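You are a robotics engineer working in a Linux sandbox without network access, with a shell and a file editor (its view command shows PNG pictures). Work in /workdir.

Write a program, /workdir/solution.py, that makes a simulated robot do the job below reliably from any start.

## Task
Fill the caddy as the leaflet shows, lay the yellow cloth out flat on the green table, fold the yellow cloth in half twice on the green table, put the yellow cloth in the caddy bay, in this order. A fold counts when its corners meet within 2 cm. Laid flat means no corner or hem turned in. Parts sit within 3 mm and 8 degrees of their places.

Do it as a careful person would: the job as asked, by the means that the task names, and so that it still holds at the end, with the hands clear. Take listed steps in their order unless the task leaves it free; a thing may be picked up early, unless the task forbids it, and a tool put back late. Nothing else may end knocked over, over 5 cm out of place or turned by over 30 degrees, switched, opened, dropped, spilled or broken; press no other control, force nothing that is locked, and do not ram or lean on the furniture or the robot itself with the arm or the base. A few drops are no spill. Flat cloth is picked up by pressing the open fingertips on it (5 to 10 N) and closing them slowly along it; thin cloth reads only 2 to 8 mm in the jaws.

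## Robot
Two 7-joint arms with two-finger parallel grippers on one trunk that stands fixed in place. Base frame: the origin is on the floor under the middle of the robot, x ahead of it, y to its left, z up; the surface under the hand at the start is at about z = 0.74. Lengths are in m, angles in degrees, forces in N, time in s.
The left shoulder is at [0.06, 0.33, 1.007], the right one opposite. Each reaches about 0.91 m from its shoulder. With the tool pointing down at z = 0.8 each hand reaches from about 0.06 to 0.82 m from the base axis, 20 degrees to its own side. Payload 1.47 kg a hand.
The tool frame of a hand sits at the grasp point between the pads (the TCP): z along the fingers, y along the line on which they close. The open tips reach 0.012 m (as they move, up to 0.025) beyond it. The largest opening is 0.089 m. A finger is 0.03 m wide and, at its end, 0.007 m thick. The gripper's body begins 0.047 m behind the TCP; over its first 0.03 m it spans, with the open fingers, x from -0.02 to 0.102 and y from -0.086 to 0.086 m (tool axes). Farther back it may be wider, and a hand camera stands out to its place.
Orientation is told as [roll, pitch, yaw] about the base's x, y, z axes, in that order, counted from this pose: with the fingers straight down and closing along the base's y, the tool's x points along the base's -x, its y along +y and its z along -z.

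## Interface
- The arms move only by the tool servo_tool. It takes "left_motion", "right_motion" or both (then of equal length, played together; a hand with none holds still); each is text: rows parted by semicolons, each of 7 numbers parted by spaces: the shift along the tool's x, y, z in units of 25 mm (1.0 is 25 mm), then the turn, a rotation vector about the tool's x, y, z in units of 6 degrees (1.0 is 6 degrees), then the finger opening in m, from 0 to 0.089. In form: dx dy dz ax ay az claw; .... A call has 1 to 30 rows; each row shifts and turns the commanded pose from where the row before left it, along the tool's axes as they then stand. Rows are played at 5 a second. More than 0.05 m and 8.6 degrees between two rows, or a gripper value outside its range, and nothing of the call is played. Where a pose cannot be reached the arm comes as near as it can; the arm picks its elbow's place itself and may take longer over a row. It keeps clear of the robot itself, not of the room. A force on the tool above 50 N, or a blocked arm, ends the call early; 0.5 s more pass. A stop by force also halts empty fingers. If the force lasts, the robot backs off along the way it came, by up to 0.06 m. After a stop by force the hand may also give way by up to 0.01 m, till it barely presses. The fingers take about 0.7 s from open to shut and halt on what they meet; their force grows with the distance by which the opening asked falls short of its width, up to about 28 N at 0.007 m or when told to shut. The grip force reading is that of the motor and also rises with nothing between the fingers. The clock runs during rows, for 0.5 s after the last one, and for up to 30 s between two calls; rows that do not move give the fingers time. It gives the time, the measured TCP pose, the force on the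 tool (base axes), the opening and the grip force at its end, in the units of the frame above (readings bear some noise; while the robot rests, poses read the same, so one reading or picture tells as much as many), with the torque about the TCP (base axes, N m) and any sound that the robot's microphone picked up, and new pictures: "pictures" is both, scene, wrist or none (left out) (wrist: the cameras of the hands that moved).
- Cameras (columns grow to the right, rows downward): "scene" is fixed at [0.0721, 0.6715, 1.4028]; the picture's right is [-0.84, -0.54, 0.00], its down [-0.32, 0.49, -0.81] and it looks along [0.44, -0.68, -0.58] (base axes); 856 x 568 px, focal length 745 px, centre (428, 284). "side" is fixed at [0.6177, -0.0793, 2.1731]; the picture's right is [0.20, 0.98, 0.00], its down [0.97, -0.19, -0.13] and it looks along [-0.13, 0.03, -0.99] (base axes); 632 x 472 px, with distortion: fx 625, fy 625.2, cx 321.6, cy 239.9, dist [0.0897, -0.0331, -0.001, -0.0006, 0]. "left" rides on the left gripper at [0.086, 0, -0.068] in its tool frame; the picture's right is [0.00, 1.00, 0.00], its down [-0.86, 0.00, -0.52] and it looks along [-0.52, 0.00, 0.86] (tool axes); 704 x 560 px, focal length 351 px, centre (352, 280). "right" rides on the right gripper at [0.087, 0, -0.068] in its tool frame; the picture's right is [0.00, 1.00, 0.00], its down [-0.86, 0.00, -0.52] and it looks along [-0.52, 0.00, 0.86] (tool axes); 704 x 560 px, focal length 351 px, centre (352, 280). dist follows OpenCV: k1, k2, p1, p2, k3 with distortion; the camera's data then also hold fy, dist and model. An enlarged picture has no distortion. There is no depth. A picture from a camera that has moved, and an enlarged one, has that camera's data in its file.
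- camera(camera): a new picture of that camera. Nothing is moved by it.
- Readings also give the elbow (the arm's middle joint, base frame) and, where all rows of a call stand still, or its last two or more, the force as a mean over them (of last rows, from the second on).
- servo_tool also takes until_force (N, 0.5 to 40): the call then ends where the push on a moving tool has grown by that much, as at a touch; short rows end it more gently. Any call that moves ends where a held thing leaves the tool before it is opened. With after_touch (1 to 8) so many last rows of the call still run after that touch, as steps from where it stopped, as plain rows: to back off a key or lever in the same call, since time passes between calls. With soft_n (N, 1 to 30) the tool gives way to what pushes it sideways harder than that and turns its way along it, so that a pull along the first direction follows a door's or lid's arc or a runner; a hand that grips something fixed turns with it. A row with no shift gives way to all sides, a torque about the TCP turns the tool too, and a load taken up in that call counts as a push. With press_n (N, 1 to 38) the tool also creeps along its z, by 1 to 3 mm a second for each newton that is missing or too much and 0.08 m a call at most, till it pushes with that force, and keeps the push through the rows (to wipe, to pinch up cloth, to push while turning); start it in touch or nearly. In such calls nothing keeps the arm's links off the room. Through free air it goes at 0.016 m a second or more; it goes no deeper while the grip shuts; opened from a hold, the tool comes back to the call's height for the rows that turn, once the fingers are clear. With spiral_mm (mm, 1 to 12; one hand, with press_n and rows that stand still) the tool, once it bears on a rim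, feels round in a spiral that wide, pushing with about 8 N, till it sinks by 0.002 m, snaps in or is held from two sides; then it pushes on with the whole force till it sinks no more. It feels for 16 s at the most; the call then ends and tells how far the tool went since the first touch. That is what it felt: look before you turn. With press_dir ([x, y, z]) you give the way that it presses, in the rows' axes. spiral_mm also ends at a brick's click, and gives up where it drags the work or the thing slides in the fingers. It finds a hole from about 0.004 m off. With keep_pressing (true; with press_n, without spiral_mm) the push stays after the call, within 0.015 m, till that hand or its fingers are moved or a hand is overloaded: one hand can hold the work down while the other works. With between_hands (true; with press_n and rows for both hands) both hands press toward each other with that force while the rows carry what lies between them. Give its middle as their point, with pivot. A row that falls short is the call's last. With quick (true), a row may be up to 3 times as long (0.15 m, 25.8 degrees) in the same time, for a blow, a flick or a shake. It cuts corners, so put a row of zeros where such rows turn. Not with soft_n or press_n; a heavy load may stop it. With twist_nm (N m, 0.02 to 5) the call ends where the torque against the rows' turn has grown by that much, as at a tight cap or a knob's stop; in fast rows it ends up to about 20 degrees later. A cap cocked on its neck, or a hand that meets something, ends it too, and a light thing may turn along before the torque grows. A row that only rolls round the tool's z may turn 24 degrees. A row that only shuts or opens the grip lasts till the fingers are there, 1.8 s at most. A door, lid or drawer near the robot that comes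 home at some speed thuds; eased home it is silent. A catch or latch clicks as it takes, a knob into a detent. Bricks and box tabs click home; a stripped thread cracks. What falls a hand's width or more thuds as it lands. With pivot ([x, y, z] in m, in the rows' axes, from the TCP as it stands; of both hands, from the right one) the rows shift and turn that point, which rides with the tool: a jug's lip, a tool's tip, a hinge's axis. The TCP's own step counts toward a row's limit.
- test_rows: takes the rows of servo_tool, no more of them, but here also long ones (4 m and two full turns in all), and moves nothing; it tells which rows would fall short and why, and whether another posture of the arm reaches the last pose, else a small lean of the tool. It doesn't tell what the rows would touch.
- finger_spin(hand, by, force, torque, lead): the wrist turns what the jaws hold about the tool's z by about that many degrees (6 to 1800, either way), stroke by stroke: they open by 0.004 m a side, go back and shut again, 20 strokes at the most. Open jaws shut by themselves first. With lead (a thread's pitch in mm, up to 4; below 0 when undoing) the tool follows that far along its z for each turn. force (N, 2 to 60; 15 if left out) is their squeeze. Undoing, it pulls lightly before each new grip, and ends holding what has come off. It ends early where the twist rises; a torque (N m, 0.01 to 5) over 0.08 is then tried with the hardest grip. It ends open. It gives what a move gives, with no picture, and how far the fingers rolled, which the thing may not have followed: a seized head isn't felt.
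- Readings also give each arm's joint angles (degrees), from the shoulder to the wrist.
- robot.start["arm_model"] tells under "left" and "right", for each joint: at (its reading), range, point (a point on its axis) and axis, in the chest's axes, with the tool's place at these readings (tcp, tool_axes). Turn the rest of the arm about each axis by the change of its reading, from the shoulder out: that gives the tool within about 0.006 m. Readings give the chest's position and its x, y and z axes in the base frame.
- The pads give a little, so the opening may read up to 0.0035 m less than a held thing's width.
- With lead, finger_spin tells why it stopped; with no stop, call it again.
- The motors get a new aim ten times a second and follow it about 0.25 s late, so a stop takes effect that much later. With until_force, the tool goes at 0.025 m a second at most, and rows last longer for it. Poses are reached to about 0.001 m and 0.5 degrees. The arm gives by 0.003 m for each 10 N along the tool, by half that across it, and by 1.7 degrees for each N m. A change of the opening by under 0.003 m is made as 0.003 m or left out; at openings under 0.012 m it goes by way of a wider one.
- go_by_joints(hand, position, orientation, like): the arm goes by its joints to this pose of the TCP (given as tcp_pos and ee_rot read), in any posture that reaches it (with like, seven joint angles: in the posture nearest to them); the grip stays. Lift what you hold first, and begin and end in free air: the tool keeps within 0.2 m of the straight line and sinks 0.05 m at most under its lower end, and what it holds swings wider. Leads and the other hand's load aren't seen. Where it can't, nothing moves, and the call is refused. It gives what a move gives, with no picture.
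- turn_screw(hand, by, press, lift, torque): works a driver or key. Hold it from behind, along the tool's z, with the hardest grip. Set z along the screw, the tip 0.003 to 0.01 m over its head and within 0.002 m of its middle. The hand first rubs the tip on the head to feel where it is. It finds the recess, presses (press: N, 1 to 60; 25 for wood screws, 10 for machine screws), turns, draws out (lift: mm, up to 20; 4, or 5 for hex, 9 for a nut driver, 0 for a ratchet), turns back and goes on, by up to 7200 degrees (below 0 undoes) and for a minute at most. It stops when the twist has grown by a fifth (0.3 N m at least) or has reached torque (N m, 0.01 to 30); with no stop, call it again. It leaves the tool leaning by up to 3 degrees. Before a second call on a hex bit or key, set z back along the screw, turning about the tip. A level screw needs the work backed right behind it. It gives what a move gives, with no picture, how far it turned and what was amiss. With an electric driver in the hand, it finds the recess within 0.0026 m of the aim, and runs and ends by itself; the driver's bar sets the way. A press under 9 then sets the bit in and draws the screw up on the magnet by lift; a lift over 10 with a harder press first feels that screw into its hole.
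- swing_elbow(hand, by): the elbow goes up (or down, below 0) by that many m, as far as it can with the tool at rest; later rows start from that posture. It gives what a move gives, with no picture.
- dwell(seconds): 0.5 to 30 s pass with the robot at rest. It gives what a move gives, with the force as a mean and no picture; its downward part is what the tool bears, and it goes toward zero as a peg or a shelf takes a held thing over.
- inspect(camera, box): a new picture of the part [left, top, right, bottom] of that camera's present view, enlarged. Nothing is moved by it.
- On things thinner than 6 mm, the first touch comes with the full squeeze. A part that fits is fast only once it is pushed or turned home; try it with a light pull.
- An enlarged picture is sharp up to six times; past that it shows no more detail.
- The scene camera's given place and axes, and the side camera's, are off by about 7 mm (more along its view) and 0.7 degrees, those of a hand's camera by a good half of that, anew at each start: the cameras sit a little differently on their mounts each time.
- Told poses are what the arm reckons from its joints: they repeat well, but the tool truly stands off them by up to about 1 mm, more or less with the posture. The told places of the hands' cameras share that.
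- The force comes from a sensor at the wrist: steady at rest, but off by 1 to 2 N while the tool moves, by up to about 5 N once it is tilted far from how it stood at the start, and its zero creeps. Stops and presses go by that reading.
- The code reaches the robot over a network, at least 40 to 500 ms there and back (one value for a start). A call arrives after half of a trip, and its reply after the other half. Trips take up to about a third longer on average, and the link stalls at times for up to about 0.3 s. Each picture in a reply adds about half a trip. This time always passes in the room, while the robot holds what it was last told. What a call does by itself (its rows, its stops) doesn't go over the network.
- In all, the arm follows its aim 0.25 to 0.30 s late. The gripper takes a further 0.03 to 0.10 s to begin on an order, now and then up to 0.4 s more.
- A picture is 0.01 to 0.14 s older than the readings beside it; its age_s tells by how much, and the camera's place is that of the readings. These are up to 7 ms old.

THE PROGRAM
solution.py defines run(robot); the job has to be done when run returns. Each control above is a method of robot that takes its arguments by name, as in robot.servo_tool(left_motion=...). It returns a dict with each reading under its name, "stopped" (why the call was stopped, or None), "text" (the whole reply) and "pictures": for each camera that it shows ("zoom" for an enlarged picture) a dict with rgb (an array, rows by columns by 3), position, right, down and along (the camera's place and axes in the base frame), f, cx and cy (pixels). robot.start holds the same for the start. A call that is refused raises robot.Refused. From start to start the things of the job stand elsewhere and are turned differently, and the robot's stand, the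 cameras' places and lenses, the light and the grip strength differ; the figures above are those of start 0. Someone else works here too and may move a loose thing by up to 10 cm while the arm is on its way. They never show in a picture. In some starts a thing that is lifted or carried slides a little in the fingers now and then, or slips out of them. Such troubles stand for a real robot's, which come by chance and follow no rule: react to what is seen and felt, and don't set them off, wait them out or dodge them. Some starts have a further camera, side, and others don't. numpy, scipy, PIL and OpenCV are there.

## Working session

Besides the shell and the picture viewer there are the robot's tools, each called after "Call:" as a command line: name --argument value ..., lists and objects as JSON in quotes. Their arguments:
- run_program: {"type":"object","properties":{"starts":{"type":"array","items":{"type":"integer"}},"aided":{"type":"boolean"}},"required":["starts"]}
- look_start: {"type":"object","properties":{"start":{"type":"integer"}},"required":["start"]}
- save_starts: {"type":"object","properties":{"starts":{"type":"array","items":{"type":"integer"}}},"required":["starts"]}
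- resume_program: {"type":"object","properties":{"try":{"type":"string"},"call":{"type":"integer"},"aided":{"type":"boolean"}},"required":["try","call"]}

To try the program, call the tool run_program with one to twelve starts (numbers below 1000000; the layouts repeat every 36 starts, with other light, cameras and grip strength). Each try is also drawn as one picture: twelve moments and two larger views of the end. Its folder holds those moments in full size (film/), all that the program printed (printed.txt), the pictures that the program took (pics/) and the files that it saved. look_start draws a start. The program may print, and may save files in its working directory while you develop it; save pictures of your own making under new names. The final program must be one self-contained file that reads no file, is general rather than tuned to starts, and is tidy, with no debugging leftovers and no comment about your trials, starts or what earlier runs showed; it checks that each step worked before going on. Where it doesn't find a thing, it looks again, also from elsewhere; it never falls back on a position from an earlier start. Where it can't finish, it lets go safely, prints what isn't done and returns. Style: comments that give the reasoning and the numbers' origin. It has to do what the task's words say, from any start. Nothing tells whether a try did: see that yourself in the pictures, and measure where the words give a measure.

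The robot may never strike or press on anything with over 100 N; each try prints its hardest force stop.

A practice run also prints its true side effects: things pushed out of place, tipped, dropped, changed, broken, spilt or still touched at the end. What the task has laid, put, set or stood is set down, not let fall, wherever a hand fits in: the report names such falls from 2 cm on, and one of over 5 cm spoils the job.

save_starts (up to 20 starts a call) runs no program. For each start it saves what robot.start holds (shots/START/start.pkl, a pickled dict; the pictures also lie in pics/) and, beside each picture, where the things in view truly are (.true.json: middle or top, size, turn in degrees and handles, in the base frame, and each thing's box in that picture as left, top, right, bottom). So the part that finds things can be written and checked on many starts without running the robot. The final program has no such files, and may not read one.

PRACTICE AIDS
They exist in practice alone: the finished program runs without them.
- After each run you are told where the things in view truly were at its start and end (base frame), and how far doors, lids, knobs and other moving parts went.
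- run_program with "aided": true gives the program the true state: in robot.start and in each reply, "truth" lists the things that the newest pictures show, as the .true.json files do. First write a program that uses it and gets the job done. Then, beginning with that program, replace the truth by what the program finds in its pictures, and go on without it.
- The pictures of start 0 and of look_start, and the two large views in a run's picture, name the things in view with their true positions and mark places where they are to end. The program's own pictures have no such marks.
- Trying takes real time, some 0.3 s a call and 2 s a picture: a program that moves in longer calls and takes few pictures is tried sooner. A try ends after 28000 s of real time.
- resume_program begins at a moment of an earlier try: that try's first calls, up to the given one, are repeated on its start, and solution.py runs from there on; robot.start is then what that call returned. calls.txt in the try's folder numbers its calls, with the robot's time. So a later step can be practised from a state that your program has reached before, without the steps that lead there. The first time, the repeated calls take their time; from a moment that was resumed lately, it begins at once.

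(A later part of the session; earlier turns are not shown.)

```bash
cd /workdir && cat src/60_fill.py src/70_cloth.py
```

```text
# ---------------------------------------------------------------- getting to know the table

def empty_holes(bench):
    return [name for name in HOLES if name not in bench.stowed]


def block_middle(bench):
    return lifted(bench.caddy.world(((NEAR_ROW + FAR_ROW) / 2 - 0.01, 0)), CADDY_TOP)


def search_caddy(bench):
    """Finds the caddy roughly: in what the cameras show now, else from above with the right hand."""
    rig = bench.rig
    for y in (None, -0.15, -0.4, 0.05):
        if y is not None:
            rig.go({"right": [rig.pose("right").at(1.08), Pose((0.36, y), 1.1, azimuth("right", (0.36, y)) - 60)]})
        views = [View(rig.robot.camera(camera="scene")["pictures"]["scene"]), rig.look("left"), rig.look("right")]
        # True matches score 0.6 to 0.97 and false ones up to 0.65.
        score, caddy = max((find_caddy(view) for view in views), key=lambda match: match[0])
        if score > 0.72:
            bench.caddy = caddy
            return views
    raise Trouble("the caddy was not found")


def spot_caddy(bench, view):
    """The caddy as one picture shows it, near its known place or elsewhere, and the fit's support."""
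    guesses = [bench.caddy, find_caddy(view)[1]] + ([find_caddy(view, False)[1]] if bench.stowed else [])
    fits = [fit_caddy([view], guess, empty_holes(bench), (0.009, 0.006, 0.003, 0.0015)) for guess in guesses]
    return max(fits, key=lambda fit: fit[2])[::2]


def calibrate(bench, hand):
    """The hand cameras sit some millimetres off, and the holes leave one millimetre of play.
    Views of the caddy from two places far apart and from other sides and heights tell the
    camera's error and the caddy's place apart."""
    rig = bench.rig
    side = np.sign(rig.pose(hand).yaw - mid_yaw(hand, rig.pose(hand).p)) or 1
    for _ in range(3):
        middle, views = mid_yaw(hand, block_middle(bench)), []
        for turn, distance, column in ((130, 0.32, 200), (130, 0.32, 500), (40, 0.2, 352), (-50, 0.26, 352)):
            try:
                views.append(bench.look_at(hand, block_middle(bench), distance, middle + side * turn, (column, 180)))
            except Trouble:
                continue
        if len(views) >= 3:
            apparent = [spot_caddy(bench, view)[0] for view in views]
            caddy, mount, support = fit_caddy(views, apparent[-1], HOLES, (0.003, 0.004, 0.0015), mount=rig.mount[hand], apparent=apparent)
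            log('CAL',hand,caddy.xy,caddy.angle,caddy.top,mount,support) #D
            # A good view brings about 135 agreeing points.
            if support > 100 * len(views):
                bench.caddy, rig.mount[hand] = caddy, mount
                return views
        side = -side
    raise Trouble("the caddy's edges were not seen well")


def note_parts(bench, view):
    """Takes the places of the parts that this picture shows better than they are known, or
    surely; gives how well it shows each."""
    def allowed(xy):
        leaflet = turned(xy - bench.leaflet.xy, -bench.leaflet.angle) if bench.leaflet else (-1, 0)
        return (np.any(np.abs(bench.caddy.local(xy)) > CADDY_HALF) and bench.front < xy[0] < bench.front + 0.68
                and bench.right_end < xy[1] < bench.caddy.xy[1] + 0.3 and (leaflet[0] < 0 or abs(leaflet[1]) > SHEET_HALF)
                and not any(n == name and np.linalg.norm(xy - place) < 0.02 for n, place in bench.mirages))

    shares = {}
    for name in set(PARTS) - bench.stowed:
        known = bench.spots.get(name)
        found = sightings(view, name, allowed) + ([refit(view, name, known)] if known else [])
        shares[name], spot = max(found, key=lambda f: f[0], default=(0, None))
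        if shares[name] > LIKELY:
            # What is printed on the leaflet or lies on the floor shifts from one view to the next.
            trust = shares[name] + 0.2 * bool(known and np.linalg.norm(spot.xy - known.xy) < 0.006)
            if trust > min(bench.trust.get(name, 0), SURE):
                if known and np.linalg.norm(spot.xy-known.xy)>0.008: log('   MOVED',name,spot.xy-known.xy,err(name,spot),trust) #D
                bench.spots[name], bench.trust[name] = spot, trust
    return shares


def survey_parts(bench, names):
    """Looks over the table right of the caddy, from one place after another, till these parts are seen."""
    middle = (bench.right_end + bench.caddy.xy[1] - CADDY_HALF[1]) / 2
    for ahead, aside, distance in ((0.3, 0, 0.38), (0.14, 0, 0.34), (0.42, -0.05, 0.3), (0.3, 0.12, 0.3), (0.15, -0.1, 0.3),
                                   (0.25, 0.3, 0.36), (0.15, 0.5, 0.36)):
        if all(bench.trust.get(name, 0) > (SURE if aside < 0.2 else LIKELY) for name in names):
            break
        target = (bench.front + ahead, middle + aside, TABLE)
        yaw = np.clip(bench.rig.pose("right").yaw, *(mid_yaw("right", target) + np.array([-150, 150])))
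        try:
            note_parts(bench, bench.look_at("right", target, distance, yaw))
        except Trouble:
            continue


def park(bench, hand, farther=0.0):
    """Takes a hand out of the other's way, to its own side of the caddy."""
    side = 1 if hand == "left" else -1
    xy = (0.42, side * (max(0.3, side * bench.caddy.xy[1] + (0.42 if hand == "left" else 0.36)) + farther))
    pose = Pose(xy, 1.06, mid_yaw(hand, xy) - side * 90)
    if not bench.rig.is_at(hand, pose, 0.01):
        bench.travel(hand, pose)


def get_bearings(bench):
    """Finds the caddy, the leaflet and the table's edges, and sets both hand cameras right."""
    rig = bench.rig
    views = search_caddy(bench)[1:]
    bench.leaflet = find_leaflet(views, bench.caddy)
    park(bench, "left")
    views = calibrate(bench, "right")
    bench.leaflet = find_leaflet(views, bench.caddy) or bench.leaflet
    for ahead in (-0.1, 0.0, -0.16):
        view = bench.look_at("right", lifted(bench.caddy.world((ahead, -0.3)), TABLE), 0.36, rig.pose("right").yaw)
        edges = table_edges(view, bench.caddy)
        if edges:
            bench.front, bench.right_end = edges
            log('EDGES',np.array(edges)-bench.caddy.xy,bench.leaflet and (bench.leaflet.xy,bench.leaflet.angle)) #D
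            note_parts(bench, view)
            break
    else:
        raise Trouble("the table's edges were not seen")
    # The left camera needs the empty holes too. The caddy's place stays as the right hand saw it.
    park(bench, "right")
    caddy = bench.caddy
    calibrate(bench, "left")
    if np.linalg.norm(bench.caddy.xy - caddy.xy) < 0.003:
        bench.caddy = caddy
    park(bench, "left")


def track_caddy(bench, view):
    """Follows small shifts of the caddy, as when a part rubs on a rim; False if this picture
    does not show it near its place."""
    caddy, _, support = fit_caddy([view], bench.caddy, empty_holes(bench), (0.005, 0.002), doubt=0.002)
    log('   CADDY',1000*(caddy.xy-SPY.truth['wooden caddy']['centre'][:2]),'held',1000*(bench.caddy.xy-SPY.truth['wooden caddy']['centre'][:2]),'%.1f %.1f'%(caddy.angle,SPY.truth['wooden caddy']['yaw']+90),support) #D
    if support > 5:
        bench.caddy = caddy
    return support > 5


def find_caddy_again(bench, hand):
    """Looks at the caddy from high above, for it may have been moved."""
    for turn in (0, 70, -70):
        target = lifted(bench.caddy.xy, CADDY_TOP)
        view = bench.look_at(hand, target, 0.36, np.clip(bench.rig.pose(hand).yaw + turn, *(mid_yaw(hand, target) + np.array([-150, 150]))))
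        caddy, support = spot_caddy(bench, view)
        log('AGAIN',support,caddy.xy-SPY.truth['wooden caddy']['centre'][:2]) #D
        if support > 8:
            bench.caddy = caddy
            return
    raise Trouble("the caddy was not found again")


# ---------------------------------------------------------------- filling the caddy

class Grasp:
    """How a part is held: across which of its widths, the bite, the slant of the tool about the
    line of the jaws (it lengthens the reach and keeps the pads upright), and the yaws at which
    it is taken and put in."""

    def __init__(self, part, across, bite, slant):
        self.part, self.across, self.bite, self.slant = part, across, bite, slant
        self.width = part.widths[across]
        self.opening = self.width + 0.012
        self.take_yaw = self.put_yaw = None

    def pose(self, spot, yaw):
        pose = Pose((0, 0), 0, yaw, -self.slant * towards(yaw))
        # The part's axis passes 12 mm behind the tips; the pad's lowest corner makes the bite.
        cos, sin = towards(abs(self.slant))
        height = spot.z + self.part.height - self.bite + 0.012 * cos + 0.015 * sin
        return pose.shifted(lifted(spot.xy, height) - pose.world((0, 0, tip_reach(self.width) - 0.012)))

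    def holds(self, rig):
        return rig.asked["right"] == 0 and abs(rig.width("right") - self.width) < 0.005

    def load(self):
        """Points on the part's lower half, in the tool frame."""
        spot = Spot((0, 0), 90 * (1 - self.across))
        pose = self.pose(spot, 0)
        return (spot.world(np.vstack([lifted(rim(self.part.half, 12)[0], z) for z in (0, self.part.height / 2)])) - pose.p) @ pose.axes


def plan_grasp(bench, name, shunned):
    """The grasp with the most room, both on the table and in the caddy, or None."""
    part, best = PARTS[name], (-np.inf, None)

    def best_yaw(grasp, spot, near, avoid, enough, lift):
        scored, points = [], hand_points(grasp.opening)
        for yaw in yaw_choices("right", spot.xy, spot.angle + 90 * (1 - grasp.across), 180 if part.box else 10):
            pose = grasp.pose(spot, yaw)
            if stretch_of("right", pose.shifted((0, 0, lift))) < ARM - 0.01:
                gap = min(bench.clearance(pose.world(points), name), enough)
                limit = max(0, abs(yaw - mid_yaw("right", spot.xy)) - 150)
                failed = sum(abs(yaw - y) < 25 for y in avoid)
                # In metres of room: 100 degrees of turning cost 1 mm, as do 5 near the joint's end.
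                scored.append((gap - 1e-5 * abs(yaw - near) - 2e-4 * limit - 0.01 * (gap < 0.002) - 0.004 * failed, yaw, pose))
        for score, yaw, pose in sorted(scored, key=lambda s: -s[0]):
            low, high = (bench.posture("right", p) for p in (pose, pose.shifted((0, 0, lift))))
            # The wrist must not pass through its straight position on the way down.
            if low is not None and high is not None and low[5] * high[5] > 60:
                return score, yaw
        return -np.inf, None

    for slant, across, (rank, bite) in product((0, 10, -10, 20, -20, 30, -30, 40, -40), range(len(part.widths)), enumerate(part.bites)):
        cost = 1e-4 * abs(slant) + 0.001 * across + 0.002 * rank
        if 0.015 - cost > best[0]:
            grasp = Grasp(part, across, bite, slant)
            taking, grasp.take_yaw = best_yaw(grasp, bench.spots[name], bench.rig.pose("right").yaw, shunned, 0.01, 0.09)
            if grasp.take_yaw is not None:
                putting, grasp.put_yaw = best_yaw(grasp, bench.seat(name), grasp.take_yaw, shunned, 0.005, 0.06)
                if taking + putting - cost > best[0]:
                    best = (taking + putting - cost, grasp)
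    return best[1]


def locate_part(bench, name, shunned):
    """Finds a part and looks at it from straight above, where an error in height does not turn
    into one in place."""
    for _ in range(5):
        if name not in bench.spots:
            survey_parts(bench, [name])
        if name not in bench.spots:
            bench.mirages.clear()
            raise Trouble("it was not found")
        thought, grasp = bench.spots[name], plan_grasp(bench, name, shunned)
        yaw = grasp.take_yaw if grasp else mid_yaw("right", thought.xy)
        view = bench.look_at("right", lifted(thought.xy, TABLE + PARTS[name].height), 0.17, yaw, (352, 110), grasp.opening if grasp else WIDE)
        bench.trust[name] = 0
        share = note_parts(bench, view)[name]
        if share > LIKELY and np.linalg.norm(bench.spots[name].xy - thought.xy) > 0.015:
            continue
        if share > SURE:
            return
        bench.trust[name] = 0
        bench.mirages.append((name, bench.spots.pop(name).xy))
    raise Trouble("it was not seen well")


def grip_part(bench, name, grasp):
    rig, spot = bench.rig, bench.spots[name]
    pose = grasp.pose(spot, grasp.take_yaw)
    bench.travel("right", pose.shifted((0, 0, grasp.bite + 0.02)), grasp.opening)
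    # A last look from just above it, since things may be moved while the arm is on its way.
    share, seen = refit(rig.look("right"), name, spot)
    log('   hover',name,'%.2f'%share,err(name,seen)) #D
    if share < LIKELY or np.linalg.norm(seen.xy - spot.xy) > 0.004:
        raise Trouble("it is not where it was")
    if rig.go({"right": pose}, speed=0.025, until_force=4) or not rig.is_at("right", pose):
        raise Trouble("the fingers did not get down beside it")
    rig.fingers(["right"], [0.0])
    if not grasp.holds(rig):
        raise Trouble("the grip has the wrong width")
    # The first centimetres are taken gently, as they show whether the grip bears it. A part that
    # hangs too low after them would strike the caddy; feeling for the table tells that.
    rig.check(rig.go({"right": pose.shifted((0, 0, 0.03))}, speed=0.05))
    if rig.go({"right": pose.shifted((0, 0, 0.007))}, speed=0.025, until_force=3) or not grasp.holds(rig):
        raise Trouble("it slid in the fingers")


def insert_part(bench, name, grasp):
    """Carries the held part to its hole and lowers it in; False if the caddy is no longer there."""
    def above_rim():
        return rig.pose("right").p[2] - seated.p[2] - depth

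    rig, depth, angle = bench.rig, grasp.part.depth, bench.caddy.angle
    bench.travel("right", grasp.pose(bench.seat(name), grasp.put_yaw).shifted((0, 0, depth + 0.025)), load=grasp.load(), without=name)
    view = rig.look("right")
    log('   INHAND',name,inhand(name,grasp,bench),rig.width('right')) #D
    if not track_caddy(bench, view):
        return False
    if not grasp.holds(rig):
        raise Trouble("it slipped out of the fingers")
    seated = grasp.pose(bench.seat(name), grasp.put_yaw + bench.caddy.angle - angle)
    rig.go({"right": [seated.shifted((0, 0, depth + 0.015)), seated.shifted((0, 0, -0.002))]}, speed=0.025, until_force=4)
    log('   PUT',name,'short',rig.pose("right").p[2] - seated.p[2]) #D
    # On the rim a rounded foot sinks in by up to 3 mm; a part that has slid a little in the
    # fingers stops the hand up to 7 mm early.
    if abs(above_rim()) < 0.008:
        down = rig.pose("right").axes.T @ (0, 0, -1)
        rig.play({"right": [[0] * 7] * 3}, press_n=6, spiral_mm=4, press_dir=[float(v) for v in down])
        rig.look('right'); log('   SPIRAL',name,rig.pose('right').p-seated.p,inhand(name,grasp,bench)) #D
    if above_rim() > -0.008:
        rig.go({"right": rig.pose("right").shifted((0, 0, 0.03))}, speed=0.05)
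        raise Trouble("it did not go into its hole")
    return True


def let_go(bench, grasp):
    rig = bench.rig
    rig.fingers(["right"], [grasp.width + 0.008] * 2)
    rig.go({"right": rig.commanded("right").shifted((0, 0, grasp.bite + 0.03))}, speed=0.12)


def set_back(bench, name, grasp):
    """Stands a held part where it was taken from or, failing that, on what is below it."""
    rig = bench.rig
    try:
        bench.travel("right", grasp.pose(bench.spots[name], grasp.take_yaw).shifted((0, 0, 0.04)), load=grasp.load(), without=name)
    except Trouble:
        pass
    rig.go({"right": rig.pose("right").at(grasp.pose(bench.spots[name], 0).p[2] - 0.002)}, speed=0.025, until_force=3)


def stow_part(bench, name):
    """Brings one part into its hole, in up to five attempts; gives what went wrong last, or None."""
    rig, shunned, problem = bench.rig, [], "the caddy kept moving"
    for _ in range(5):
        grasp = None
        try:
            locate_part(bench, name, shunned)
            grasp = plan_grasp(bench, name, shunned)
            if grasp is None:
                raise Trouble("it is out of reach")
            log('PLAN',name,grasp.across,grasp.bite,grasp.slant,grasp.take_yaw,grasp.put_yaw) #D
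            grip_part(bench, name, grasp)
            if not insert_part(bench, name, grasp):
                set_back(bench, name, grasp)
                let_go(bench, grasp)
                grasp = None
                find_caddy_again(bench, "right")
                continue
            let_go(bench, grasp)
            bench.stowed.add(name)
            del bench.spots[name]
            # Of a part that sits in its hole, 0.45 of the outline or more agrees with the picture.
            share = refit(rig.look("right"), name, bench.seat(name))[0]
            log('DONE',name,'%.2f'%share,err(name,bench.seat(name)),SPY.truth[TN[name]]['foot_top_z'],SPY.truth[TN[name]]['tilt']) #D
            return None if share > 0.3 else "it does not show in its hole"
        except Trouble as trouble:
            problem = str(trouble)
            log('TROUBLE',name,str(trouble),SPY.truth.get(TN[name])); print('!',name,trouble,end=' ') #D
            if grasp:
                shunned.append(grasp.take_yaw)
                if grasp.holds(rig):
                    set_back(bench, name, grasp)
                let_go(bench, grasp)
    return problem


def fill_caddy(bench):
    """Puts the parts in as the leaflet shows; gives what is amiss at the end."""
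    survey_parts(bench, PARTS)
    log('SURVEY',{n:round(float(t),2) for n,t in bench.trust.items()}) #D
    problems = {name: stow_part(bench, name) for step in STEPS for name in step}
    # A part that was hidden or hemmed in may be free now that the others are gone.
    problems.update({name: stow_part(bench, name) for name in problems if name not in bench.stowed})
    return ["the %s is not in the caddy: %s" % item for item in problems.items() if item[1]]


# ---------------------------------------------------------------- seeing the cloth

SIDE = 0.295        # the flat cloth is a square of this side


def cross(a, b):
    return a[..., 0] * b[..., 1] - a[..., 1] * b[..., 0]


def left_of(direction):
    return np.array([-direction[1], direction[0]])


def line_through(points):
    """The middle of the points, their direction from first to last, and how far they stray."""
    middle = points.mean(0)
    direction = np.linalg.svd(points - middle, full_matrices=False)[2][0]
    direction = direction * np.sign(direction @ (points[-1] - points[0]))
    return middle, direction, np.abs(cross(direction, points - middle)).max()


def meeting(a, b):
    return a[0] + a[1] * cross(b[0] - a[0], b[1]) / (cross(a[1], b[1]) or 1e-9)


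class Vertex:
    """A bend of the outline. A true corner that lies flat is sharp and square and has straight
    legs; 'clean' tells from 0 to 1 how much this one looks so."""

    def __init__(self, outline, index):
        self.index, self.xy = index, outline.points[index]
        before, after = (line_through(outline.stretch(index + a, index + b)) for a, b in ((-45, -7), (7, 45)))
        self.angle = 180 - wrap(heading(after[1]) - heading(before[1]))
        self.inward = unit(left_of(before[1]) + left_of(after[1]))
        self.legs = [(-before[1], left_of(before[1])), (after[1], left_of(after[1]))]   # along each, and inward from it
        tip = meeting(before, after)
        blunt = np.linalg.norm(outline.points - tip, axis=1).min()
        self.clean = np.exp(-((self.angle - 90) / 16) ** 2 - (blunt / 0.007) ** 2 - (max(before[2], after[2]) / 0.003) ** 2)
        if self.clean > 0.4:
            self.xy = tip


class Outline:
    """The cloth as seen from above: points 1 mm apart that run round it anticlockwise."""

    def __init__(self, view, bench, z=TABLE + 0.002):
        corner = np.array([bench.front - 0.1, bench.caddy.xy[1] - 0.3])
        plan = view.from_above(cv2.GaussianBlur(view.masks["cloth"].astype(np.float32), (0, 0), 0.8), corner, (0.8, 1.1), z)
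        mask = cv2.morphologyEx((plan > 0.5).astype(np.uint8), cv2.MORPH_OPEN, np.ones((3, 3)))
        contour = max(cv2.findContours(mask, cv2.RETR_EXTERNAL, cv2.CHAIN_APPROX_NONE)[0], key=cv2.contourArea, default=None)
        self.area = 0 if contour is None else cv2.contourArea(contour) * 1e-6
        # Even in a tight crumple it covers 0.015 square metres.
        if self.area < 0.003:
            raise Trouble("the cloth was not seen")
        points = gaussian_filter1d(corner + 0.001 * contour[:, 0, ::-1], 1.0, axis=0, mode="wrap")
        points = points[::int(np.sign(cross(points, np.roll(points, -1, 0)).sum()))]
        way = np.concatenate([[0], np.cumsum(np.linalg.norm(np.diff(points, axis=0), axis=1))])
        self.points = np.column_stack([np.interp(np.arange(0, way[-1], 0.001), way, p) for p in points.T])
        self.middle = (self.points.min(0) + self.points.max(0)) / 2
        # The open fingers hide the picture's lower corners, and the gripper's body its foot.
        column, row = view.pixel(lifted(self.points, z)).T
        aside = np.abs(column - 352)
        self.whole = bool(np.all((aside < 348) & (row > 4) & (row < np.where(aside > 115, 335, 480))))
        ring = np.float32(self.points)[:, None]
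        bends = sorted(np.linalg.norm(self.points - p, axis=1).argmin() for p in cv2.approxPolyDP(ring, 0.005, True)[:, 0])
        self.vertices = [v for v in (Vertex(self, i) for i in bends) if v.angle < 155]
        self.view, self.z = view, z

    def stretch(self, first, last):
        """The points from one index on to another."""
        return self.points[(first + np.arange((last - first) % len(self.points) + 1)) % len(self.points)]

    def depth(self, xy):
        """How far inside the outline a place lies."""
        return cv2.pointPolygonTest(np.float32(self.points)[:, None], (float(xy[0]), float(xy[1])), True)

    def quad(self):
        """The corners at which its four sides would meet, and how far the outline strays from those sides."""
        box = cv2.boxPoints(cv2.minAreaRect(np.float32(self.points)))
        ends = sorted(np.linalg.norm(self.points - p, axis=1).argmin() for p in box)
        sides = [self.stretch(a, b) for a, b in zip(ends, np.roll(ends, -1))]
        if min(map(len, sides)) < 40:
            return box, np.inf
        lines = [line_through(side[15:-15]) for side in sides]
        corners = np.array([meeting(lines[i - 1], lines[i]) for i in range(4)])
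        blunt = [np.linalg.norm(self.points - corner, axis=1).min() for corner in corners]
        return corners, max(blunt + [line[2] for line in lines])

    def is_flat(self):
        """A corner or hem that is turned in takes at least 15 mm, as the cloth bends no tighter."""
        corners, stray = self.quad()
        sides = np.linalg.norm(corners - np.roll(corners, 1, 0), axis=1)
        return self.whole and stray < 0.011 and sides.min() > SIDE - 0.015 and self.area > 0.95 * SIDE ** 2

    def agrees_with(self, view, near):
        """Whether another picture shows the rim near this place where it was, within 8 mm."""
        inward = np.roll(self.points, -4, 0) - np.roll(self.points, 4, 0)
        inward = left_of(inward.T).T
        close = np.linalg.norm(self.points - near, axis=1) < 0.1
        seen = [view.pixel(lifted(self.points + side * inward, self.z))[close] for side in (1, -1)]
        free = np.maximum(seen[0][:, 1], seen[1][:, 1]) < 310
        inside, outside = (sample(view.masks["cloth"], pixels[free]) for pixels in seen)
        known = np.isfinite(inside + outside)
        return known.sum() < 15 or np.mean((inside - outside)[known]) > 0.4


def look_at_cloth(bench, near=None, distance=0.48, z=TABLE + 0.002, hand="left"):
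    """The cloth's outline, from high enough above it that all of it shows."""
    outline = None
    home = np.array([bench.front + 0.18, bench.caddy.xy[1] + 0.35])
    target = home if near is None else near
    for distance, elsewhere in ((distance, (0, 0)), (0.52, (0.2, 0)), (0.56, (0, 0.25)), (0.56, (0, -0.3)), (0.5, (0, 0))):
        try:
            outline = Outline(bench.look_at(hand, lifted(target, TABLE), distance, mid_yaw(hand, SHOULDER[hand] + (1, 0, 0)), (352, 185)), bench, z)
            if outline.whole:
                break
            target = outline.middle
        except Trouble:
            target = home + elsewhere
    if outline is None:
        raise Trouble("the cloth was not found")
    return outline
```

```bash
cd /workdir && sed -n 1,290p src/80_handle.py
```

```text
# ---------------------------------------------------------------- holding the cloth

LAYER = 0.0013      # a pressed layer, measured by touch
HANG = 0.33         # fingertips this high above the table let the cloth hang free from two corners


def holding(bench, hand, xy, height, yaw, lean=(0, 0)):
    """The pose with the fingertips so high above this place that is in reach and clear of
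    things, leaning out no more than it has to."""
    points = hand_points(0.0)
    for angle, aside in product(range(0, 69, 4), (0, -25, 25)):
        pose = Pose((0, 0), 0, yaw, lean + angle * towards(azimuth(hand, xy) + aside))
        pose = pose.shifted(lifted(xy, 0) - pose.world((0, 0, TIP)))
        pose = pose.shifted((0, 0, TABLE + height - pose.world(points)[:, 2].min()))
        if stretch_of(hand, pose) < ARM - 0.02 and bench.clearance(pose.world(points)) > 0.008:
            return pose
    raise Trouble("a place for the cloth is out of reach")


def arms_apart(bench, poses):
    """The gap between the two arms at these poses, each covered with a row of balls."""
    balls = []
    for hand, pose in poses.items():
        joints = bench.posture(hand, pose)
        if joints is None:
            return -np.inf
        elbow, wrist = bench.rig.arms[hand].forward(joints)[2][3:5]
        tool = pose.world([(0, 0, 0), (0, 0, -0.07), (0, 0, -0.15), (0, 0, -0.23), (0.09, 0, -0.07)])
        balls.append(np.vstack([tool, np.linspace(wrist, elbow, 4)]))
    radii = np.array([0.035, 0.062, 0.062, 0.065, 0.035, 0.06, 0.075, 0.09, 0.1])
    return (np.linalg.norm(balls[0][:, None] - balls[1], axis=2) - radii[:, None] - radii).min()


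def as_ways(stations):
    return {hand: [poses[hand] for poses in stations] for hand in stations[0]}


class Pinch:
    """Where the fingers gather the cloth, the direction in which they close (into the cloth, if
    it is at the rim), and the opening from which they start. With both fingers on the cloth,
    friction draws up the top layer alone. At a hem the inner finger pins all layers and stands
    still, while the outer one, lower by a step, pushes them up against it."""

    def __init__(self, xy, across, opening, step=0.0):
        self.xy, self.across, self.opening, self.step = np.array(xy, float), unit(across), opening, step
        self.held = self.xy + (step > 0) * (opening / 2 - 0.006) * self.across

    @classmethod
    def at_hem(cls, xy, inward, opening=0.036, step=0.0015):
        """With the outer finger 5 mm off the hem."""
        return cls(xy + (opening / 2 - 0.005) * unit(inward), inward, opening, step)

    @classmethod
    def choices(cls, vertex, along):
        """The pinches at a vertex, those that close most squarely to this direction first. Where
        the cloth is rolled or lies in an unknown number of layers, both fingers go on it."""
        if vertex.clean > 0.4:
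            pinches = [cls.at_hem(vertex.xy + 0.02 * leg, inward) for leg, inward in vertex.legs]
            return sorted(pinches, key=lambda pinch: abs(pinch.across @ along))
        turns = [0] + sorted((40, -40), key=lambda turn: abs(turned(vertex.inward, turn) @ along))
        return [cls(vertex.xy + 0.028 * vertex.inward, turned(vertex.inward, turn), 0.04) for turn in turns]

    def tilt(self, opening):
        """The lean that makes the step; the outer fingertip, 7 mm thick, bears with its outer edge."""
        return min(np.degrees(self.step / (opening + 0.007)), 16) * self.across

    def poses(self, bench, hand):
        """The poses for it, each with its slant. A hand may slant about the line of the jaws
        alone, since both fingertips have to bear; they then do so with a corner."""
        if self.xy[0] + (self.across[0] if self.step < 0 else -abs(self.across[0])) * self.opening / 2 < bench.front + 0.004:
            return []
        floor = BAY_FLOOR if bench.caddy.in_bay(self.xy) > 0 else TABLE
        points, found = hand_points(self.opening), []
        for yaw, slant in product(yaw_choices(hand, self.xy, heading(self.across) - 90), (0, 9, -9, 18, -18, 27, -27, 36, -36)):
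            pose = Pose((0, 0), 0, yaw, slant * towards(yaw) + self.tilt(self.opening))
            pose = pose.shifted(lifted(self.xy, 0) - pose.world((np.clip(slant / 2500, -0.01, 0.01), 0, TIP)))
            pose = pose.shifted((0, 0, floor - pose.world(points)[:, 2].min()))
            if stretch_of(hand, pose.shifted((0, 0, 0.07))) < ARM - 0.012 and bench.clearance(pose.world(points)) > 0.006:
                found.append((abs(slant), pose))
        return found

    def pose(self, bench, hand, yaw):
        """The most upright pose for it near this yaw."""
        for _, pose in sorted(self.poses(bench, hand), key=lambda option: option[0] + 0.1 * abs(option[1].yaw - yaw)):
            if bench.posture(hand, pose) is not None:
                return pose
        raise Trouble("the cloth is out of reach")

    def narrowed(self, pose, opening):
        """The pose with the inner fingertip in the same place, at another opening."""
        side = np.sign(pose.axes[:2, 1] @ self.across)
        pin = pose.world((0, side * self.opening / 2, tip_reach(self.opening)))
        pose = Pose((0, 0), 0, pose.yaw, pose.lean + self.tilt(opening) - self.tilt(self.opening))
        return pose.shifted(pin - pose.world((0, side * opening / 2, tip_reach(opening))))

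    def rows(self, pose, openings):
        """Rows that move the outer finger alone. The arm follows a row later than the fingers
        do, so its part comes a row earlier."""
        poses = [self.narrowed(pose, opening) for opening in [*openings, openings[-1]]]
        return [a.row_to(b, opening) for a, b, opening in zip(poses, poses[1:], openings)]


def has_cloth(rig, hand):
    """Empty jaws read 0; a single layer reads 1.5 mm."""
    return rig.asked[hand] == 0 and rig.width(hand) > 0.0007


def check_grip(rig, hands):
    if not all(has_cloth(rig, hand) for hand in hands):
        raise Trouble("the cloth is not in the fingers")


def hover(bench, pinches, poses):
    for hand in sorted(poses):
        bench.travel(hand, poses[hand].shifted((0, 0, 0.06)), pinches[hand].opening)


def pressing(pose):
    return {"press_n": 7, "press_dir": [float(v) for v in pose.axes.T @ (0, 0, -1)]}


def press_down(rig, hand, pose, opening):
    """Sets the fingertips down with 7 N. The push stays when its call ends."""
    rig.go({hand: pose.shifted((0, 0, 0.001))}, grip=opening, speed=0.025, until_force=5)
    rig.fingers([hand], [opening] * 3, **pressing(pose))


def gather(rig, pinches, poses):
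    """Presses the open fingertips on the cloth with 7 N, shuts them and lifts them a little. The
    push stays when its call ends, so two hands can pin the cloth before either draws at it."""
    rig.check(rig.go({hand: pose.shifted((0, 0, 0.02)) for hand, pose in poses.items()}, speed=0.1))
    for hand, pose in poses.items():
        press_down(rig, hand, pose, pinches[hand].opening)
        log('   PRESS',hand,pinches[hand].step,pinches[hand].opening,1000*(rig.pose(hand).p[2]-pose.p[2]),float(rig.force(hand)[2]),'at',1000*cross(np.array(rig.now[hand+'_torque'])[:2],pinches[hand].across)/-max(rig.force(hand)[2],1)) #D
    for hand, pose in poses.items():
        if pinches[hand].step:
            rig.play({hand: pinches[hand].rows(pose, np.arange(pinches[hand].opening, 0.0119, -0.004))}, **pressing(pose))
    rig.fingers(list(poses), [0.0])
    log('   SHUT',[(h,rig.width(h),rig.now[h+'_grasp_force'],float(rig.force(h)[2])) for h in poses]) #D
    if ZOOM: [zoom(rig,'shut',h) for h in poses] #D
    # Friction on the table may stall the fingers; they close fully once the push is off.
    rig.go({hand: [rig.pose(hand).shifted((0, 0, up)) for up in (0.004, 0.004, 0.022)] for hand in poses}, speed=0.05)
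    rig.aim.update({hand: None for hand in poses})


def take_hold(bench, pinches, poses, deeper=0.012):
    """Pinches the cloth from above; a hand that comes up empty tries again, farther in."""
    rig, empty = bench.rig, poses
    gather(rig, pinches, poses)
    log('   GRIP',[(h,rig.width(h),rig.now[h+'_grasp_force'],pinches[h].opening,pinches[h].step,round(np.linalg.norm(poses[h].lean))) for h in poses]) #D
    for _ in range(2):
        empty = {hand: pose.shifted(lifted(deeper * pinches[hand].across, 0)) for hand, pose in empty.items() if not has_cloth(rig, hand)}
        if empty and min(bench.clearance(pose.world(hand_points(0.045))) for pose in empty.values()) > 0.002:
            for hand in empty:
                rig.fingers([hand], [pinches[hand].opening] * 2)
            gather(rig, pinches, empty)
            log('   REGRIP',[(h,rig.width(h),rig.now[h+'_grasp_force']) for h in empty]) #D
    check_grip(rig, poses)


def release(rig, hands, outward, sweep=0.025):
    """The gathered cloth stands doubled between the fingers. The front one makes way for it to
    spring open, while the rear one stays and then strokes it flat on its way out."""
    if ZOOM: [zoom(rig,'laid',h) for h in hands] #D
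    rig.fingers(hands, [0.014] * 3)
    for ahead, up, opening in ((0.015, tip_reach(0.04) - TIP, 0.04), (sweep, 0, 0.04), (0, 0.05, 0.055)):
        rig.go({hand: rig.commanded(hand).shifted(lifted(ahead * outward, up)) for hand in hands}, grip=opening,
               speed=0.05 if ahead else 0.12, settle=ahead < 0.02)
        if ZOOM and ahead: [zoom(rig,'rel',h) for h in hands] #D


def stand_back(bench):
    """The right hand waits above the caddy's bay, out of the left camera's way."""
    xy, now = bench.caddy.xy + (-0.12, -0.08), bench.rig.pose("right")
    pose = reaching("right", xy, 0.96, np.clip(now.yaw, -270, -60), 0.04)
    if not bench.rig.is_at("right", pose, 0.01):
        if bench.rig.pose("left").p[1] < xy[1] + 0.25:
            park(bench, "left")
        bench.travel("right", pose, 0.055)


def check_caddy(bench):
    """From where it waits, the right hand sees whether the caddy has been moved."""
    stand_back(bench)
    if not track_caddy(bench, bench.rig.look("right")):
        park(bench, "left")
        find_caddy_again(bench, "right")
        stand_back(bench)


def trail(bench, hand):
    """Lets the cloth hang from one hand and lays it out towards the caddy, so that the held point
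    comes to lie where the right hand reaches it. Gives that place. The right hand itself has no
    room for that, and lowers it nearly straight."""
    aside, shares = (0.22, (1, 0.7, 0.4, 0.1)) if hand == "left" else (0.25, (0.1,))
    rig, end = bench.rig, np.array([bench.front + 0.17, bench.caddy.xy[1] + aside])
    # By one corner it hangs 0.38 m long. The last 0.08 m drag it, which unrolls a tucked-in tip.
    course = ((0.46, 0.42), (0.45, 0.39), (0.33, 0.31), (0.16, 0.14), (0.03, 0.03), (0, 0.006))
    yaw, now = 180 if hand == "left" else -90, rig.pose(hand)
    for share in shares:
        try:
            up = holding(bench, hand, np.maximum(now.p[:2], (bench.front + 0.06, -1)), max(0.25, now.p[2] - TABLE - TIP), now.yaw)
            way = [up] + [holding(bench, hand, end + (0, share * behind), height, yaw) for behind, height in course]
        except Trouble:
            continue
        rig.check(rig.go({hand: way}, speed=0.2))
        release(rig, [hand], towards(-90))
        return end
    raise Trouble("there is no room to lay the cloth")


def put_down(bench):
    """After a mishap: lays down what either hand still holds, and lets go."""
    rig = bench.rig
    hands = [hand for hand in SHOULDER if has_cloth(rig, hand)]
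    if hands and rig.pose(hands[0]).p[2] > TABLE + 0.08:
        try:
            if hands[0] == "left":
                rig.fingers(["right"], [0.03] * 2)
                stand_back(bench)
            else:
                park(bench, "left", 0.2)
            trail(bench, hands[0])
        except Trouble:
            pass
    for hand in SHOULDER:
        if has_cloth(rig, hand):
            rig.go({hand: rig.pose(hand).at(TABLE + TIP + 0.01)}, speed=0.025, until_force=4)
        if rig.asked[hand] == 0 or rig.pose(hand).p[2] < TABLE + 0.05:
            rig.fingers([hand], [0.035] * 3)
            rig.go({hand: rig.pose(hand).shifted((0, 0, 0.06))})


# ---------------------------------------------------------------- laying it flat

def square_round(outline):
    """The corners of the square that the cloth would cover with its turned-in parts opened. Where
    that is not plain, it is the far hem that is missing, as that was held last."""
    def corners(x):
        return x[:2] + turned(SIDE / 2 * np.array([(-1, -1), (1, -1), (1, 1), (-1, 1)]), x[2])

    def misfit(x):
        outside = np.abs(turned(outline.points[::4] - x[:2], -x[2])).max(1) - SIDE / 2
        return np.log1p((outside / 0.003) ** 2).clip(0, 2.5).mean() + 100 * np.maximum(outside - 0.003, 0).mean() - 5 * x[0]

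    box = np.float64(cv2.boxPoints(cv2.minAreaRect(np.float32(outline.points))))
    starts = [(*(b + SIDE / 2 * (unit(a - b) + unit(c - b))), heading(a - b)) for a, b, c in zip(box, np.roll(box, 1, 0), np.roll(box, 2, 0))]
    fits = [minimize(misfit, x, method="Nelder-Mead", options={"initial_simplex": x + np.diag([0.004, 0.004, 2, 0])[:, :3], "xatol": 0.01, "fatol": 1e-3})
            for x in np.array(starts)]
    return corners(min(fits, key=lambda fit: fit.fun).x)


def flaws_of(outline):
    """The places at which cloth is missing from that square, the deepest first: how deep, the
    point of the outline there, and the direction outward."""
    corners, flaws = square_round(outline), []
    for a, b in zip(corners, np.roll(corners, 1, 0)):
        for place in (a + t * (b - a) for t in (0, 0.2, 0.5, 0.8)):
            rim = outline.points[np.linalg.norm(outline.points - place, axis=1).argmin()]
            if outline.depth(place) < 0:
                # A small gap tells little of its direction; that is then outward from the middle.
                flaws.append((np.linalg.norm(place - rim), rim, unit(place - rim + 0.05 * (place - corners.mean(0)))))
    return sorted(flaws, key=lambda flaw: -flaw[0])


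def smooth_out(bench, depth, rim, outward):
    """One finger pins the cloth behind a flap that lies on top of it. The other one glides
    outward just above the cloth, rolls the flap open and irons its crease."""
    rig, opening = bench.rig, min(2 * depth + 0.05, 0.084)
    stroke = Pinch(rim + (opening / 2 - depth - 0.035) * outward, -outward, opening, -0.0006)
    pose = stroke.pose(bench, "left", 180)
    first = stroke.narrowed(pose, 0.014)
    bench.travel("left", first.shifted((0, 0, 0.04)), 0.014)
    rig.check(rig.go({"left": first.shifted((0, 0, 0.014))}))
    press_down(rig, "left", first, 0.014)
    if ZOOM: zoom(bench,'pin') #D
    rig.play({"left": stroke.rows(pose, np.linspace(0.014, opening, int(opening / 0.005)))}, **pressing(first))
    if ZOOM: zoom(bench,'spread') #D
    rig.go({"left": rig.pose("left").shifted((0, 0, 0.05))}, grip=opening)


def smoothed(bench, outline):
    """Strokes out the flaws of a cloth that is at least three quarters open, for as long as that
    helps; it can't help what is tucked under. Gives the new outline."""
    def missing(flaws):
        return sum(depth for depth, _, _ in flaws)

    flaws = flaws_of(outline) if outline.area > 0.75 * SIDE ** 2 else []
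```

```bash
cd /workdir && sed -n 291,530p src/80_handle.py
```

```text
    for _ in range(4):
        done = []
        for depth, rim, outward in flaws:
            if depth > 0.007 and len(done) < 3 and all(np.linalg.norm(rim - other) > 0.07 for other in done):
                try:
                    smooth_out(bench, depth, rim, outward)
                    done.append(rim)
                except Trouble as trouble:
                    log('TROUBLE smooth',str(trouble)) #D
                    continue
        if not done:
            break
        show(outline,'smooth',[Pinch(r,(1,0),0.004) for r in done]) #D
        before, outline = missing(flaws), look_at_cloth(bench)
        flaws = flaws_of(outline)
        state(outline,'s') #D
        if outline.is_flat() or missing(flaws) > 0.85 * before:
            break
    return outline


def rate_corners(outline, held):
    """Rates from 0 to 1 how surely each vertex is a true corner: by its look, by the rating that
    it had when it was last held, and by having hung lowest, which only a corner can do."""
    for vertex in outline.vertices:
        vertex.corner = vertex.clean
    for xy, corner in held:
        vertex = min(outline.vertices, key=lambda v: np.linalg.norm(v.xy - xy) + 3e-4 * v.angle)
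        if np.linalg.norm(vertex.xy - xy) < 0.07:
            vertex.corner = max(vertex.corner, 0.7 * corner)
    if held:
        vertex = max(outline.vertices, key=lambda v: min(np.linalg.norm(v.xy - xy) for xy, _ in held))
        vertex.corner = 0.5 + 0.5 * vertex.corner


def drag_out(bench, outline, tried, stuck):
    """Lifts the cloth by its most promising tip and lays it out from there. Where it is stuck
    doubled along a diagonal, a hold far from that line makes the crease hang open."""
    a, b = max(product(outline.points[::10], repeat=2), key=lambda pair: np.linalg.norm(pair[0] - pair[1]))

    def promise(vertex):
        again = sum(np.linalg.norm(vertex.xy - xy) < 0.03 for xy in tried)
        if stuck and np.linalg.norm(a - b) > SIDE + 0.03:
            return abs(cross(unit(a - b), vertex.xy - b)) - 0.02 * again
        return np.linalg.norm(vertex.xy - outline.points.mean(0)) + 0.06 * vertex.corner - 3e-4 * vertex.angle - 0.02 * again

    for vertex in sorted(outline.vertices, key=promise, reverse=True):
        for pinch in Pinch.choices(vertex, left_of(vertex.inward)):
            if vertex.xy[1] < bench.caddy.xy[1] + 0.14:
                park(bench, "right")
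            try:
                poses = {"left": pinch.pose(bench, "left", 180)}
            except Trouble:
                continue
            tried.append(vertex.xy)
            show(outline,'drag',[pinch]) #D
            hover(bench, {"left": pinch}, poses)
            take_hold(bench, {"left": pinch}, poses)
            return [(trail(bench, "left"), vertex.corner)]
    raise Trouble("the cloth is out of reach")


def abreast(bench, right, across, height, yaws, leans=None):
    """Poses for both hands, the left one so far across from the right one. Under 0.22 m apart
    the left hand leans away from the right one's camera."""
    leans = leans or dict.fromkeys(SHOULDER, np.zeros(2))
    away = unit(across) * np.clip(450 * (0.22 - np.linalg.norm(across)), 0, 30)
    return {"right": holding(bench, "right", right, height, yaws["right"], leans["right"]),
            "left": holding(bench, "left", np.add(right, across), height, yaws["left"], leans["left"] - away)}


def cramped_by(bench):
    """The cloth should hang 0.03 m in front of the table, but the hands come no nearer than
    x = 0.25 m. Gives by how much they then fall short."""
    return max(0.28 - bench.front, 0.0)


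def lane(bench, corner):
    """Where the right hand lays the cloth: its y, and the x at which it ends. Unless that hand
    holds a corner, up to 0.08 m of cloth spread beyond it, towards the caddy."""
    def cost(option):
        aside, ahead = option
        try:
            lean = holding(bench, "right", (bench.front + ahead + 0.04, bench.caddy.xy[1] + aside), 0.003, -90).lean
        except Trouble:
            return np.inf
        # The leaflet must leave room for both hands' last stroke.
        stroke = [Pose((bench.front + ahead + 0.04, bench.caddy.xy[1] + aside + y), TABLE + TIP, -90) for y in np.arange(0.03, 0.39, 0.07)]
        blocked = min(bench.clearance(pose.world(hand_points(0.04))) for pose in stroke) < 0.006
        return 0.003 * max(np.linalg.norm(lean) - 28, 0) + blocked - ahead - 0.6 * aside

    aheads = np.arange(0.315 + cramped_by(bench), 0.27, -0.013)
    aside, ahead = min(product((0.185, 0.205) if corner > 0.6 else (0.2, 0.23, 0.26), aheads), key=cost)
    return bench.caddy.xy[1] + aside, bench.front + ahead


class Lift:
    """Both hands take the cloth up from their pinches and turn it till it hangs across the
    table's front edge."""

    def __init__(self, pinches, poses, ends):
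        self.pinches, self.poses, self.ends = pinches, poses, ends
        self.middle, self.across = (pinches["left"].held + pinches["right"].held) / 2, pinches["left"].held - pinches["right"].held
        # What the fingers gather along the line between the hands is missing from the span.
        along = unit(self.across)
        self.across -= along * sum(0.003 + 0.02 * abs(pinch.across @ along) * (pinch.step == 0) for pinch in pinches.values())
        self.span, self.turn = np.linalg.norm(self.across), wrap(90 - heading(self.across))
        # The right hand's camera has to point away from the tall parts in the caddy.
        self.yaws = {"right": -90, "left": min((90, 270), key=lambda yaw: abs(yaw - poses["left"].yaw - self.turn))}
        self.twist = sum(abs(poses[hand].yaw + self.turn - self.yaws[hand]) for hand in poses)

    def stations(self, bench, y):
        first, last = self.middle, np.array([max(bench.front + 0.05, 0.3), y + self.span / 2])
        stations = []
        for t, height in ((0, 0.08), (0.15, 0.2), (0.4, 0.29), (0.7, HANG), (1, HANG)):
            across = turned(self.across, t * self.turn)
            yaws = {hand: (1 - t) * pose.yaw + t * self.yaws[hand] for hand, pose in self.poses.items()}
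            leans = {hand: max(0, 1 - 1.5 * t) * pose.lean for hand, pose in self.poses.items()}
            stations.append(abreast(bench, first + t * (last - first) - across / 2, across, height, yaws, leans))
            if arms_apart(bench, stations[-1]) < 0.01:
                raise Trouble("the arms would meet")
        return stations


def edges_of(outline):
    """The nearly straight pieces of the outline that are long enough to lift the cloth by, with
    their worth, the best first. A whole hem from corner to corner is worth most."""
    edges = []
    for a, b in product(outline.vertices, repeat=2):
        length = np.linalg.norm(b.xy - a.xy)
        if 0.19 < length < SIDE + 0.025:
            stray = np.abs(cross(unit(b.xy - a.xy), outline.stretch(a.index, b.index) - a.xy)).max()
            if stray < 0.04:
                whole = np.exp(-((length - SIDE) / 0.02) ** 2) * max(a.corner, b.corner)
                worth = sum(v.corner + 0.3 * (v.angle < 110) for v in (a, b)) + 0.4 * whole + min(length, SIDE) / 0.2 - stray / 0.03
                edges.append((worth, a, b))
    return sorted(edges, key=lambda edge: -edge[0])


def plan_lift(bench, right, left):
    """The handiest way to lift the cloth by these two vertices, with its stations and lane, or None."""
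    lifts = []
    if left.xy[1] - right.xy[1] > -0.07:
        # In degrees of the wrists' twist: a second choice of pinch costs 200, a degree of slant 6.
        holds = [[(200 * rank + 6 * slant, pinch, pose) for rank, pinch in enumerate(Pinch.choices(vertex, unit(left.xy - right.xy)))
                  for slant, pose in pinch.poses(bench, hand)] for hand, vertex in (("right", right), ("left", left))]
        for r, l in product(*holds):
            lift = Lift({"right": r[1], "left": l[1]}, {"right": r[2], "left": l[2]}, {"right": right, "left": left})
            lifts.append((r[0] + l[0] + lift.twist, lift))
    for _, lift in sorted(lifts, key=lambda option: option[0])[:150]:
        if arms_apart(bench, lift.poses) > 0.01:
            y, last = lane(bench, lift.ends["right"].corner)
            try:
                return lift, lift.stations(bench, y), y, last
            except Trouble:
                continue
    return None


def lay_out(bench, lift, stations, y, last):
    """Hangs the cloth between both hands and draws it over the table's front edge onto the table,
    which smooths out all that trails behind the hands."""
    rig, span = bench.rig, lift.span
    hover(bench, lift.pinches, lift.poses)
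    take_hold(bench, lift.pinches, lift.poses)
    rig.check(rig.go(as_ways(stations), speed=0.2))
    check_grip(rig, SHOULDER)
    right, left = lift.ends["right"], lift.ends["left"]
    if min(right.clean, left.clean) < 0.4 or np.linalg.norm(right.xy - left.xy) < SIDE - 0.015:
        # There may be slack between such holds, up to the cloth's diagonal.
        rig.go({"left": rig.commanded("left").shifted((0, 0.38 - span, 0))}, speed=0.025, until_force=3)
        span = rig.pose("left").world((0, 0, TIP))[1] - y - 0.008
        log('   STRETCH',lift.span,span) #D
        check_grip(rig, SHOULDER)
    # A hem that hangs above the table has to come down moving ahead, or it would tuck under.
    first, ahead = bench.front - 0.03 + cramped_by(bench), 0.6 * cramped_by(bench)
    course = ((first, HANG), (first + ahead, HANG - 0.06), (first + ahead + 0.05, HANG - 0.12), (last - 0.08, 0.045), (last - 0.02, 0.012))
    way = [abreast(bench, (x, y), (0, span), height, lift.yaws) for x, height in course]
    # The hands end with the lean that their last stroke needs.
    way.append({hand: pose.shifted((-0.04, 0, 0)) for hand, pose in abreast(bench, (last + 0.04, y), (0, span), 0.0035, lift.yaws).items()})
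    rig.check(rig.go(as_ways(way), speed=0.15))
    log('   LAID',[rig.width(h) for h in SHOULDER],[rig.pose(h).lean for h in SHOULDER],[rig.is_at(h,way[-1][h]) for h in SHOULDER],y-bench.caddy.xy[1],last-bench.front) #D
    release(rig, list(SHOULDER), towards(0))
    return [(np.array([last, y]), right.corner), (np.array([last, y + span]), left.corner)]


def iron(bench, corners):
    """Strokes the corners outward: once pinched or tucked in, they keep a curl."""
    for i in range(4):
        outward = unit(unit(corners[i] - corners[i - 1]) + unit(corners[i] - corners[i - 3]))
        try:
            smooth_out(bench, 0.012, corners[i] - 0.012 * outward, outward)
        except Trouble as trouble:
            log('TROUBLE iron',str(trouble)) #D
            continue


def lay_flat(bench, good_enough, folded_at, deadline):
    """Lifts and lays the cloth, each time by better holds, till it lies as a whole square. If it
    lies folded, its top layer alone is taken first, at the places where its corners meet."""
    held, tried, idle, best = [], [], 0, 0
    for _ in range(40):
        if bench.rig.now["clock"] > deadline:
            break
        try:
            check_caddy(bench)
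            outline = look_at_cloth(bench)
            state(outline) #D
            outline = smoothed(bench, outline)
            if outline.is_flat() and good_enough(outline):
                iron(bench, outline.quad()[0])
                outline = look_at_cloth(bench)
                state(outline,'i') #D
                if outline.is_flat() and good_enough(outline):
                    show(outline,'flat') #D
                    return outline
            rate_corners(outline, held)
            for vertex in () if folded_at is None else outline.vertices:
                vertex.clean, vertex.corner = 0, float(any(np.linalg.norm(vertex.xy - xy) < 0.04 for xy in folded_at))
            # Some ways of lying double come back after every lift; a drag by one tip gets out of them.
            idle = 0 if outline.area > best + 0.003 else idle + 1
            best, folded_at = max(best, outline.area), None
            # A kinked corner that only ever trails behind stays so; it opens when it is held.
            for vertex in outline.vertices if idle % 3 == 2 and outline.area > 0.92 * SIDE ** 2 else ():
                vertex.corner = 1.5 - vertex.clean
            edges = edges_of(outline)[:6] if outline.area > 0.026 and (idle < 3 or outline.area > 0.07) else []
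            # With the later vertex in the right hand the cloth lands on its other face, which
            # brings up what is tucked under, within reach of the strokes.
            holds = [(worth + 0.4 * (right is b and outline.area > 0.065), right, left) for worth, a, b in edges for right, left in ((a, b), (b, a))]
            plan = next(filter(None, (plan_lift(bench, *hold[1:]) for hold in sorted(holds, key=lambda hold: -hold[0]))), None)
            log('   EDGES',[('%.2f'%w,a.xy.round(2).tolist(),b.xy.round(2).tolist(),'*'*bool(plan and {a,b}==set(plan[0].ends.values()))) for w,a,b in edges]) #D
            if plan:
                show(outline,'lift',plan[0].pinches.values()) #D
                held = lay_out(bench, *plan)
            else:
                held, best = drag_out(bench, outline, tried, idle >= 3), 0
        except Trouble as trouble:
            log('TROUBLE',str(trouble)); print('!',str(trouble)[:24],end=' ') #D
            put_down(bench)
    raise Trouble("it did not come to lie flat")
```

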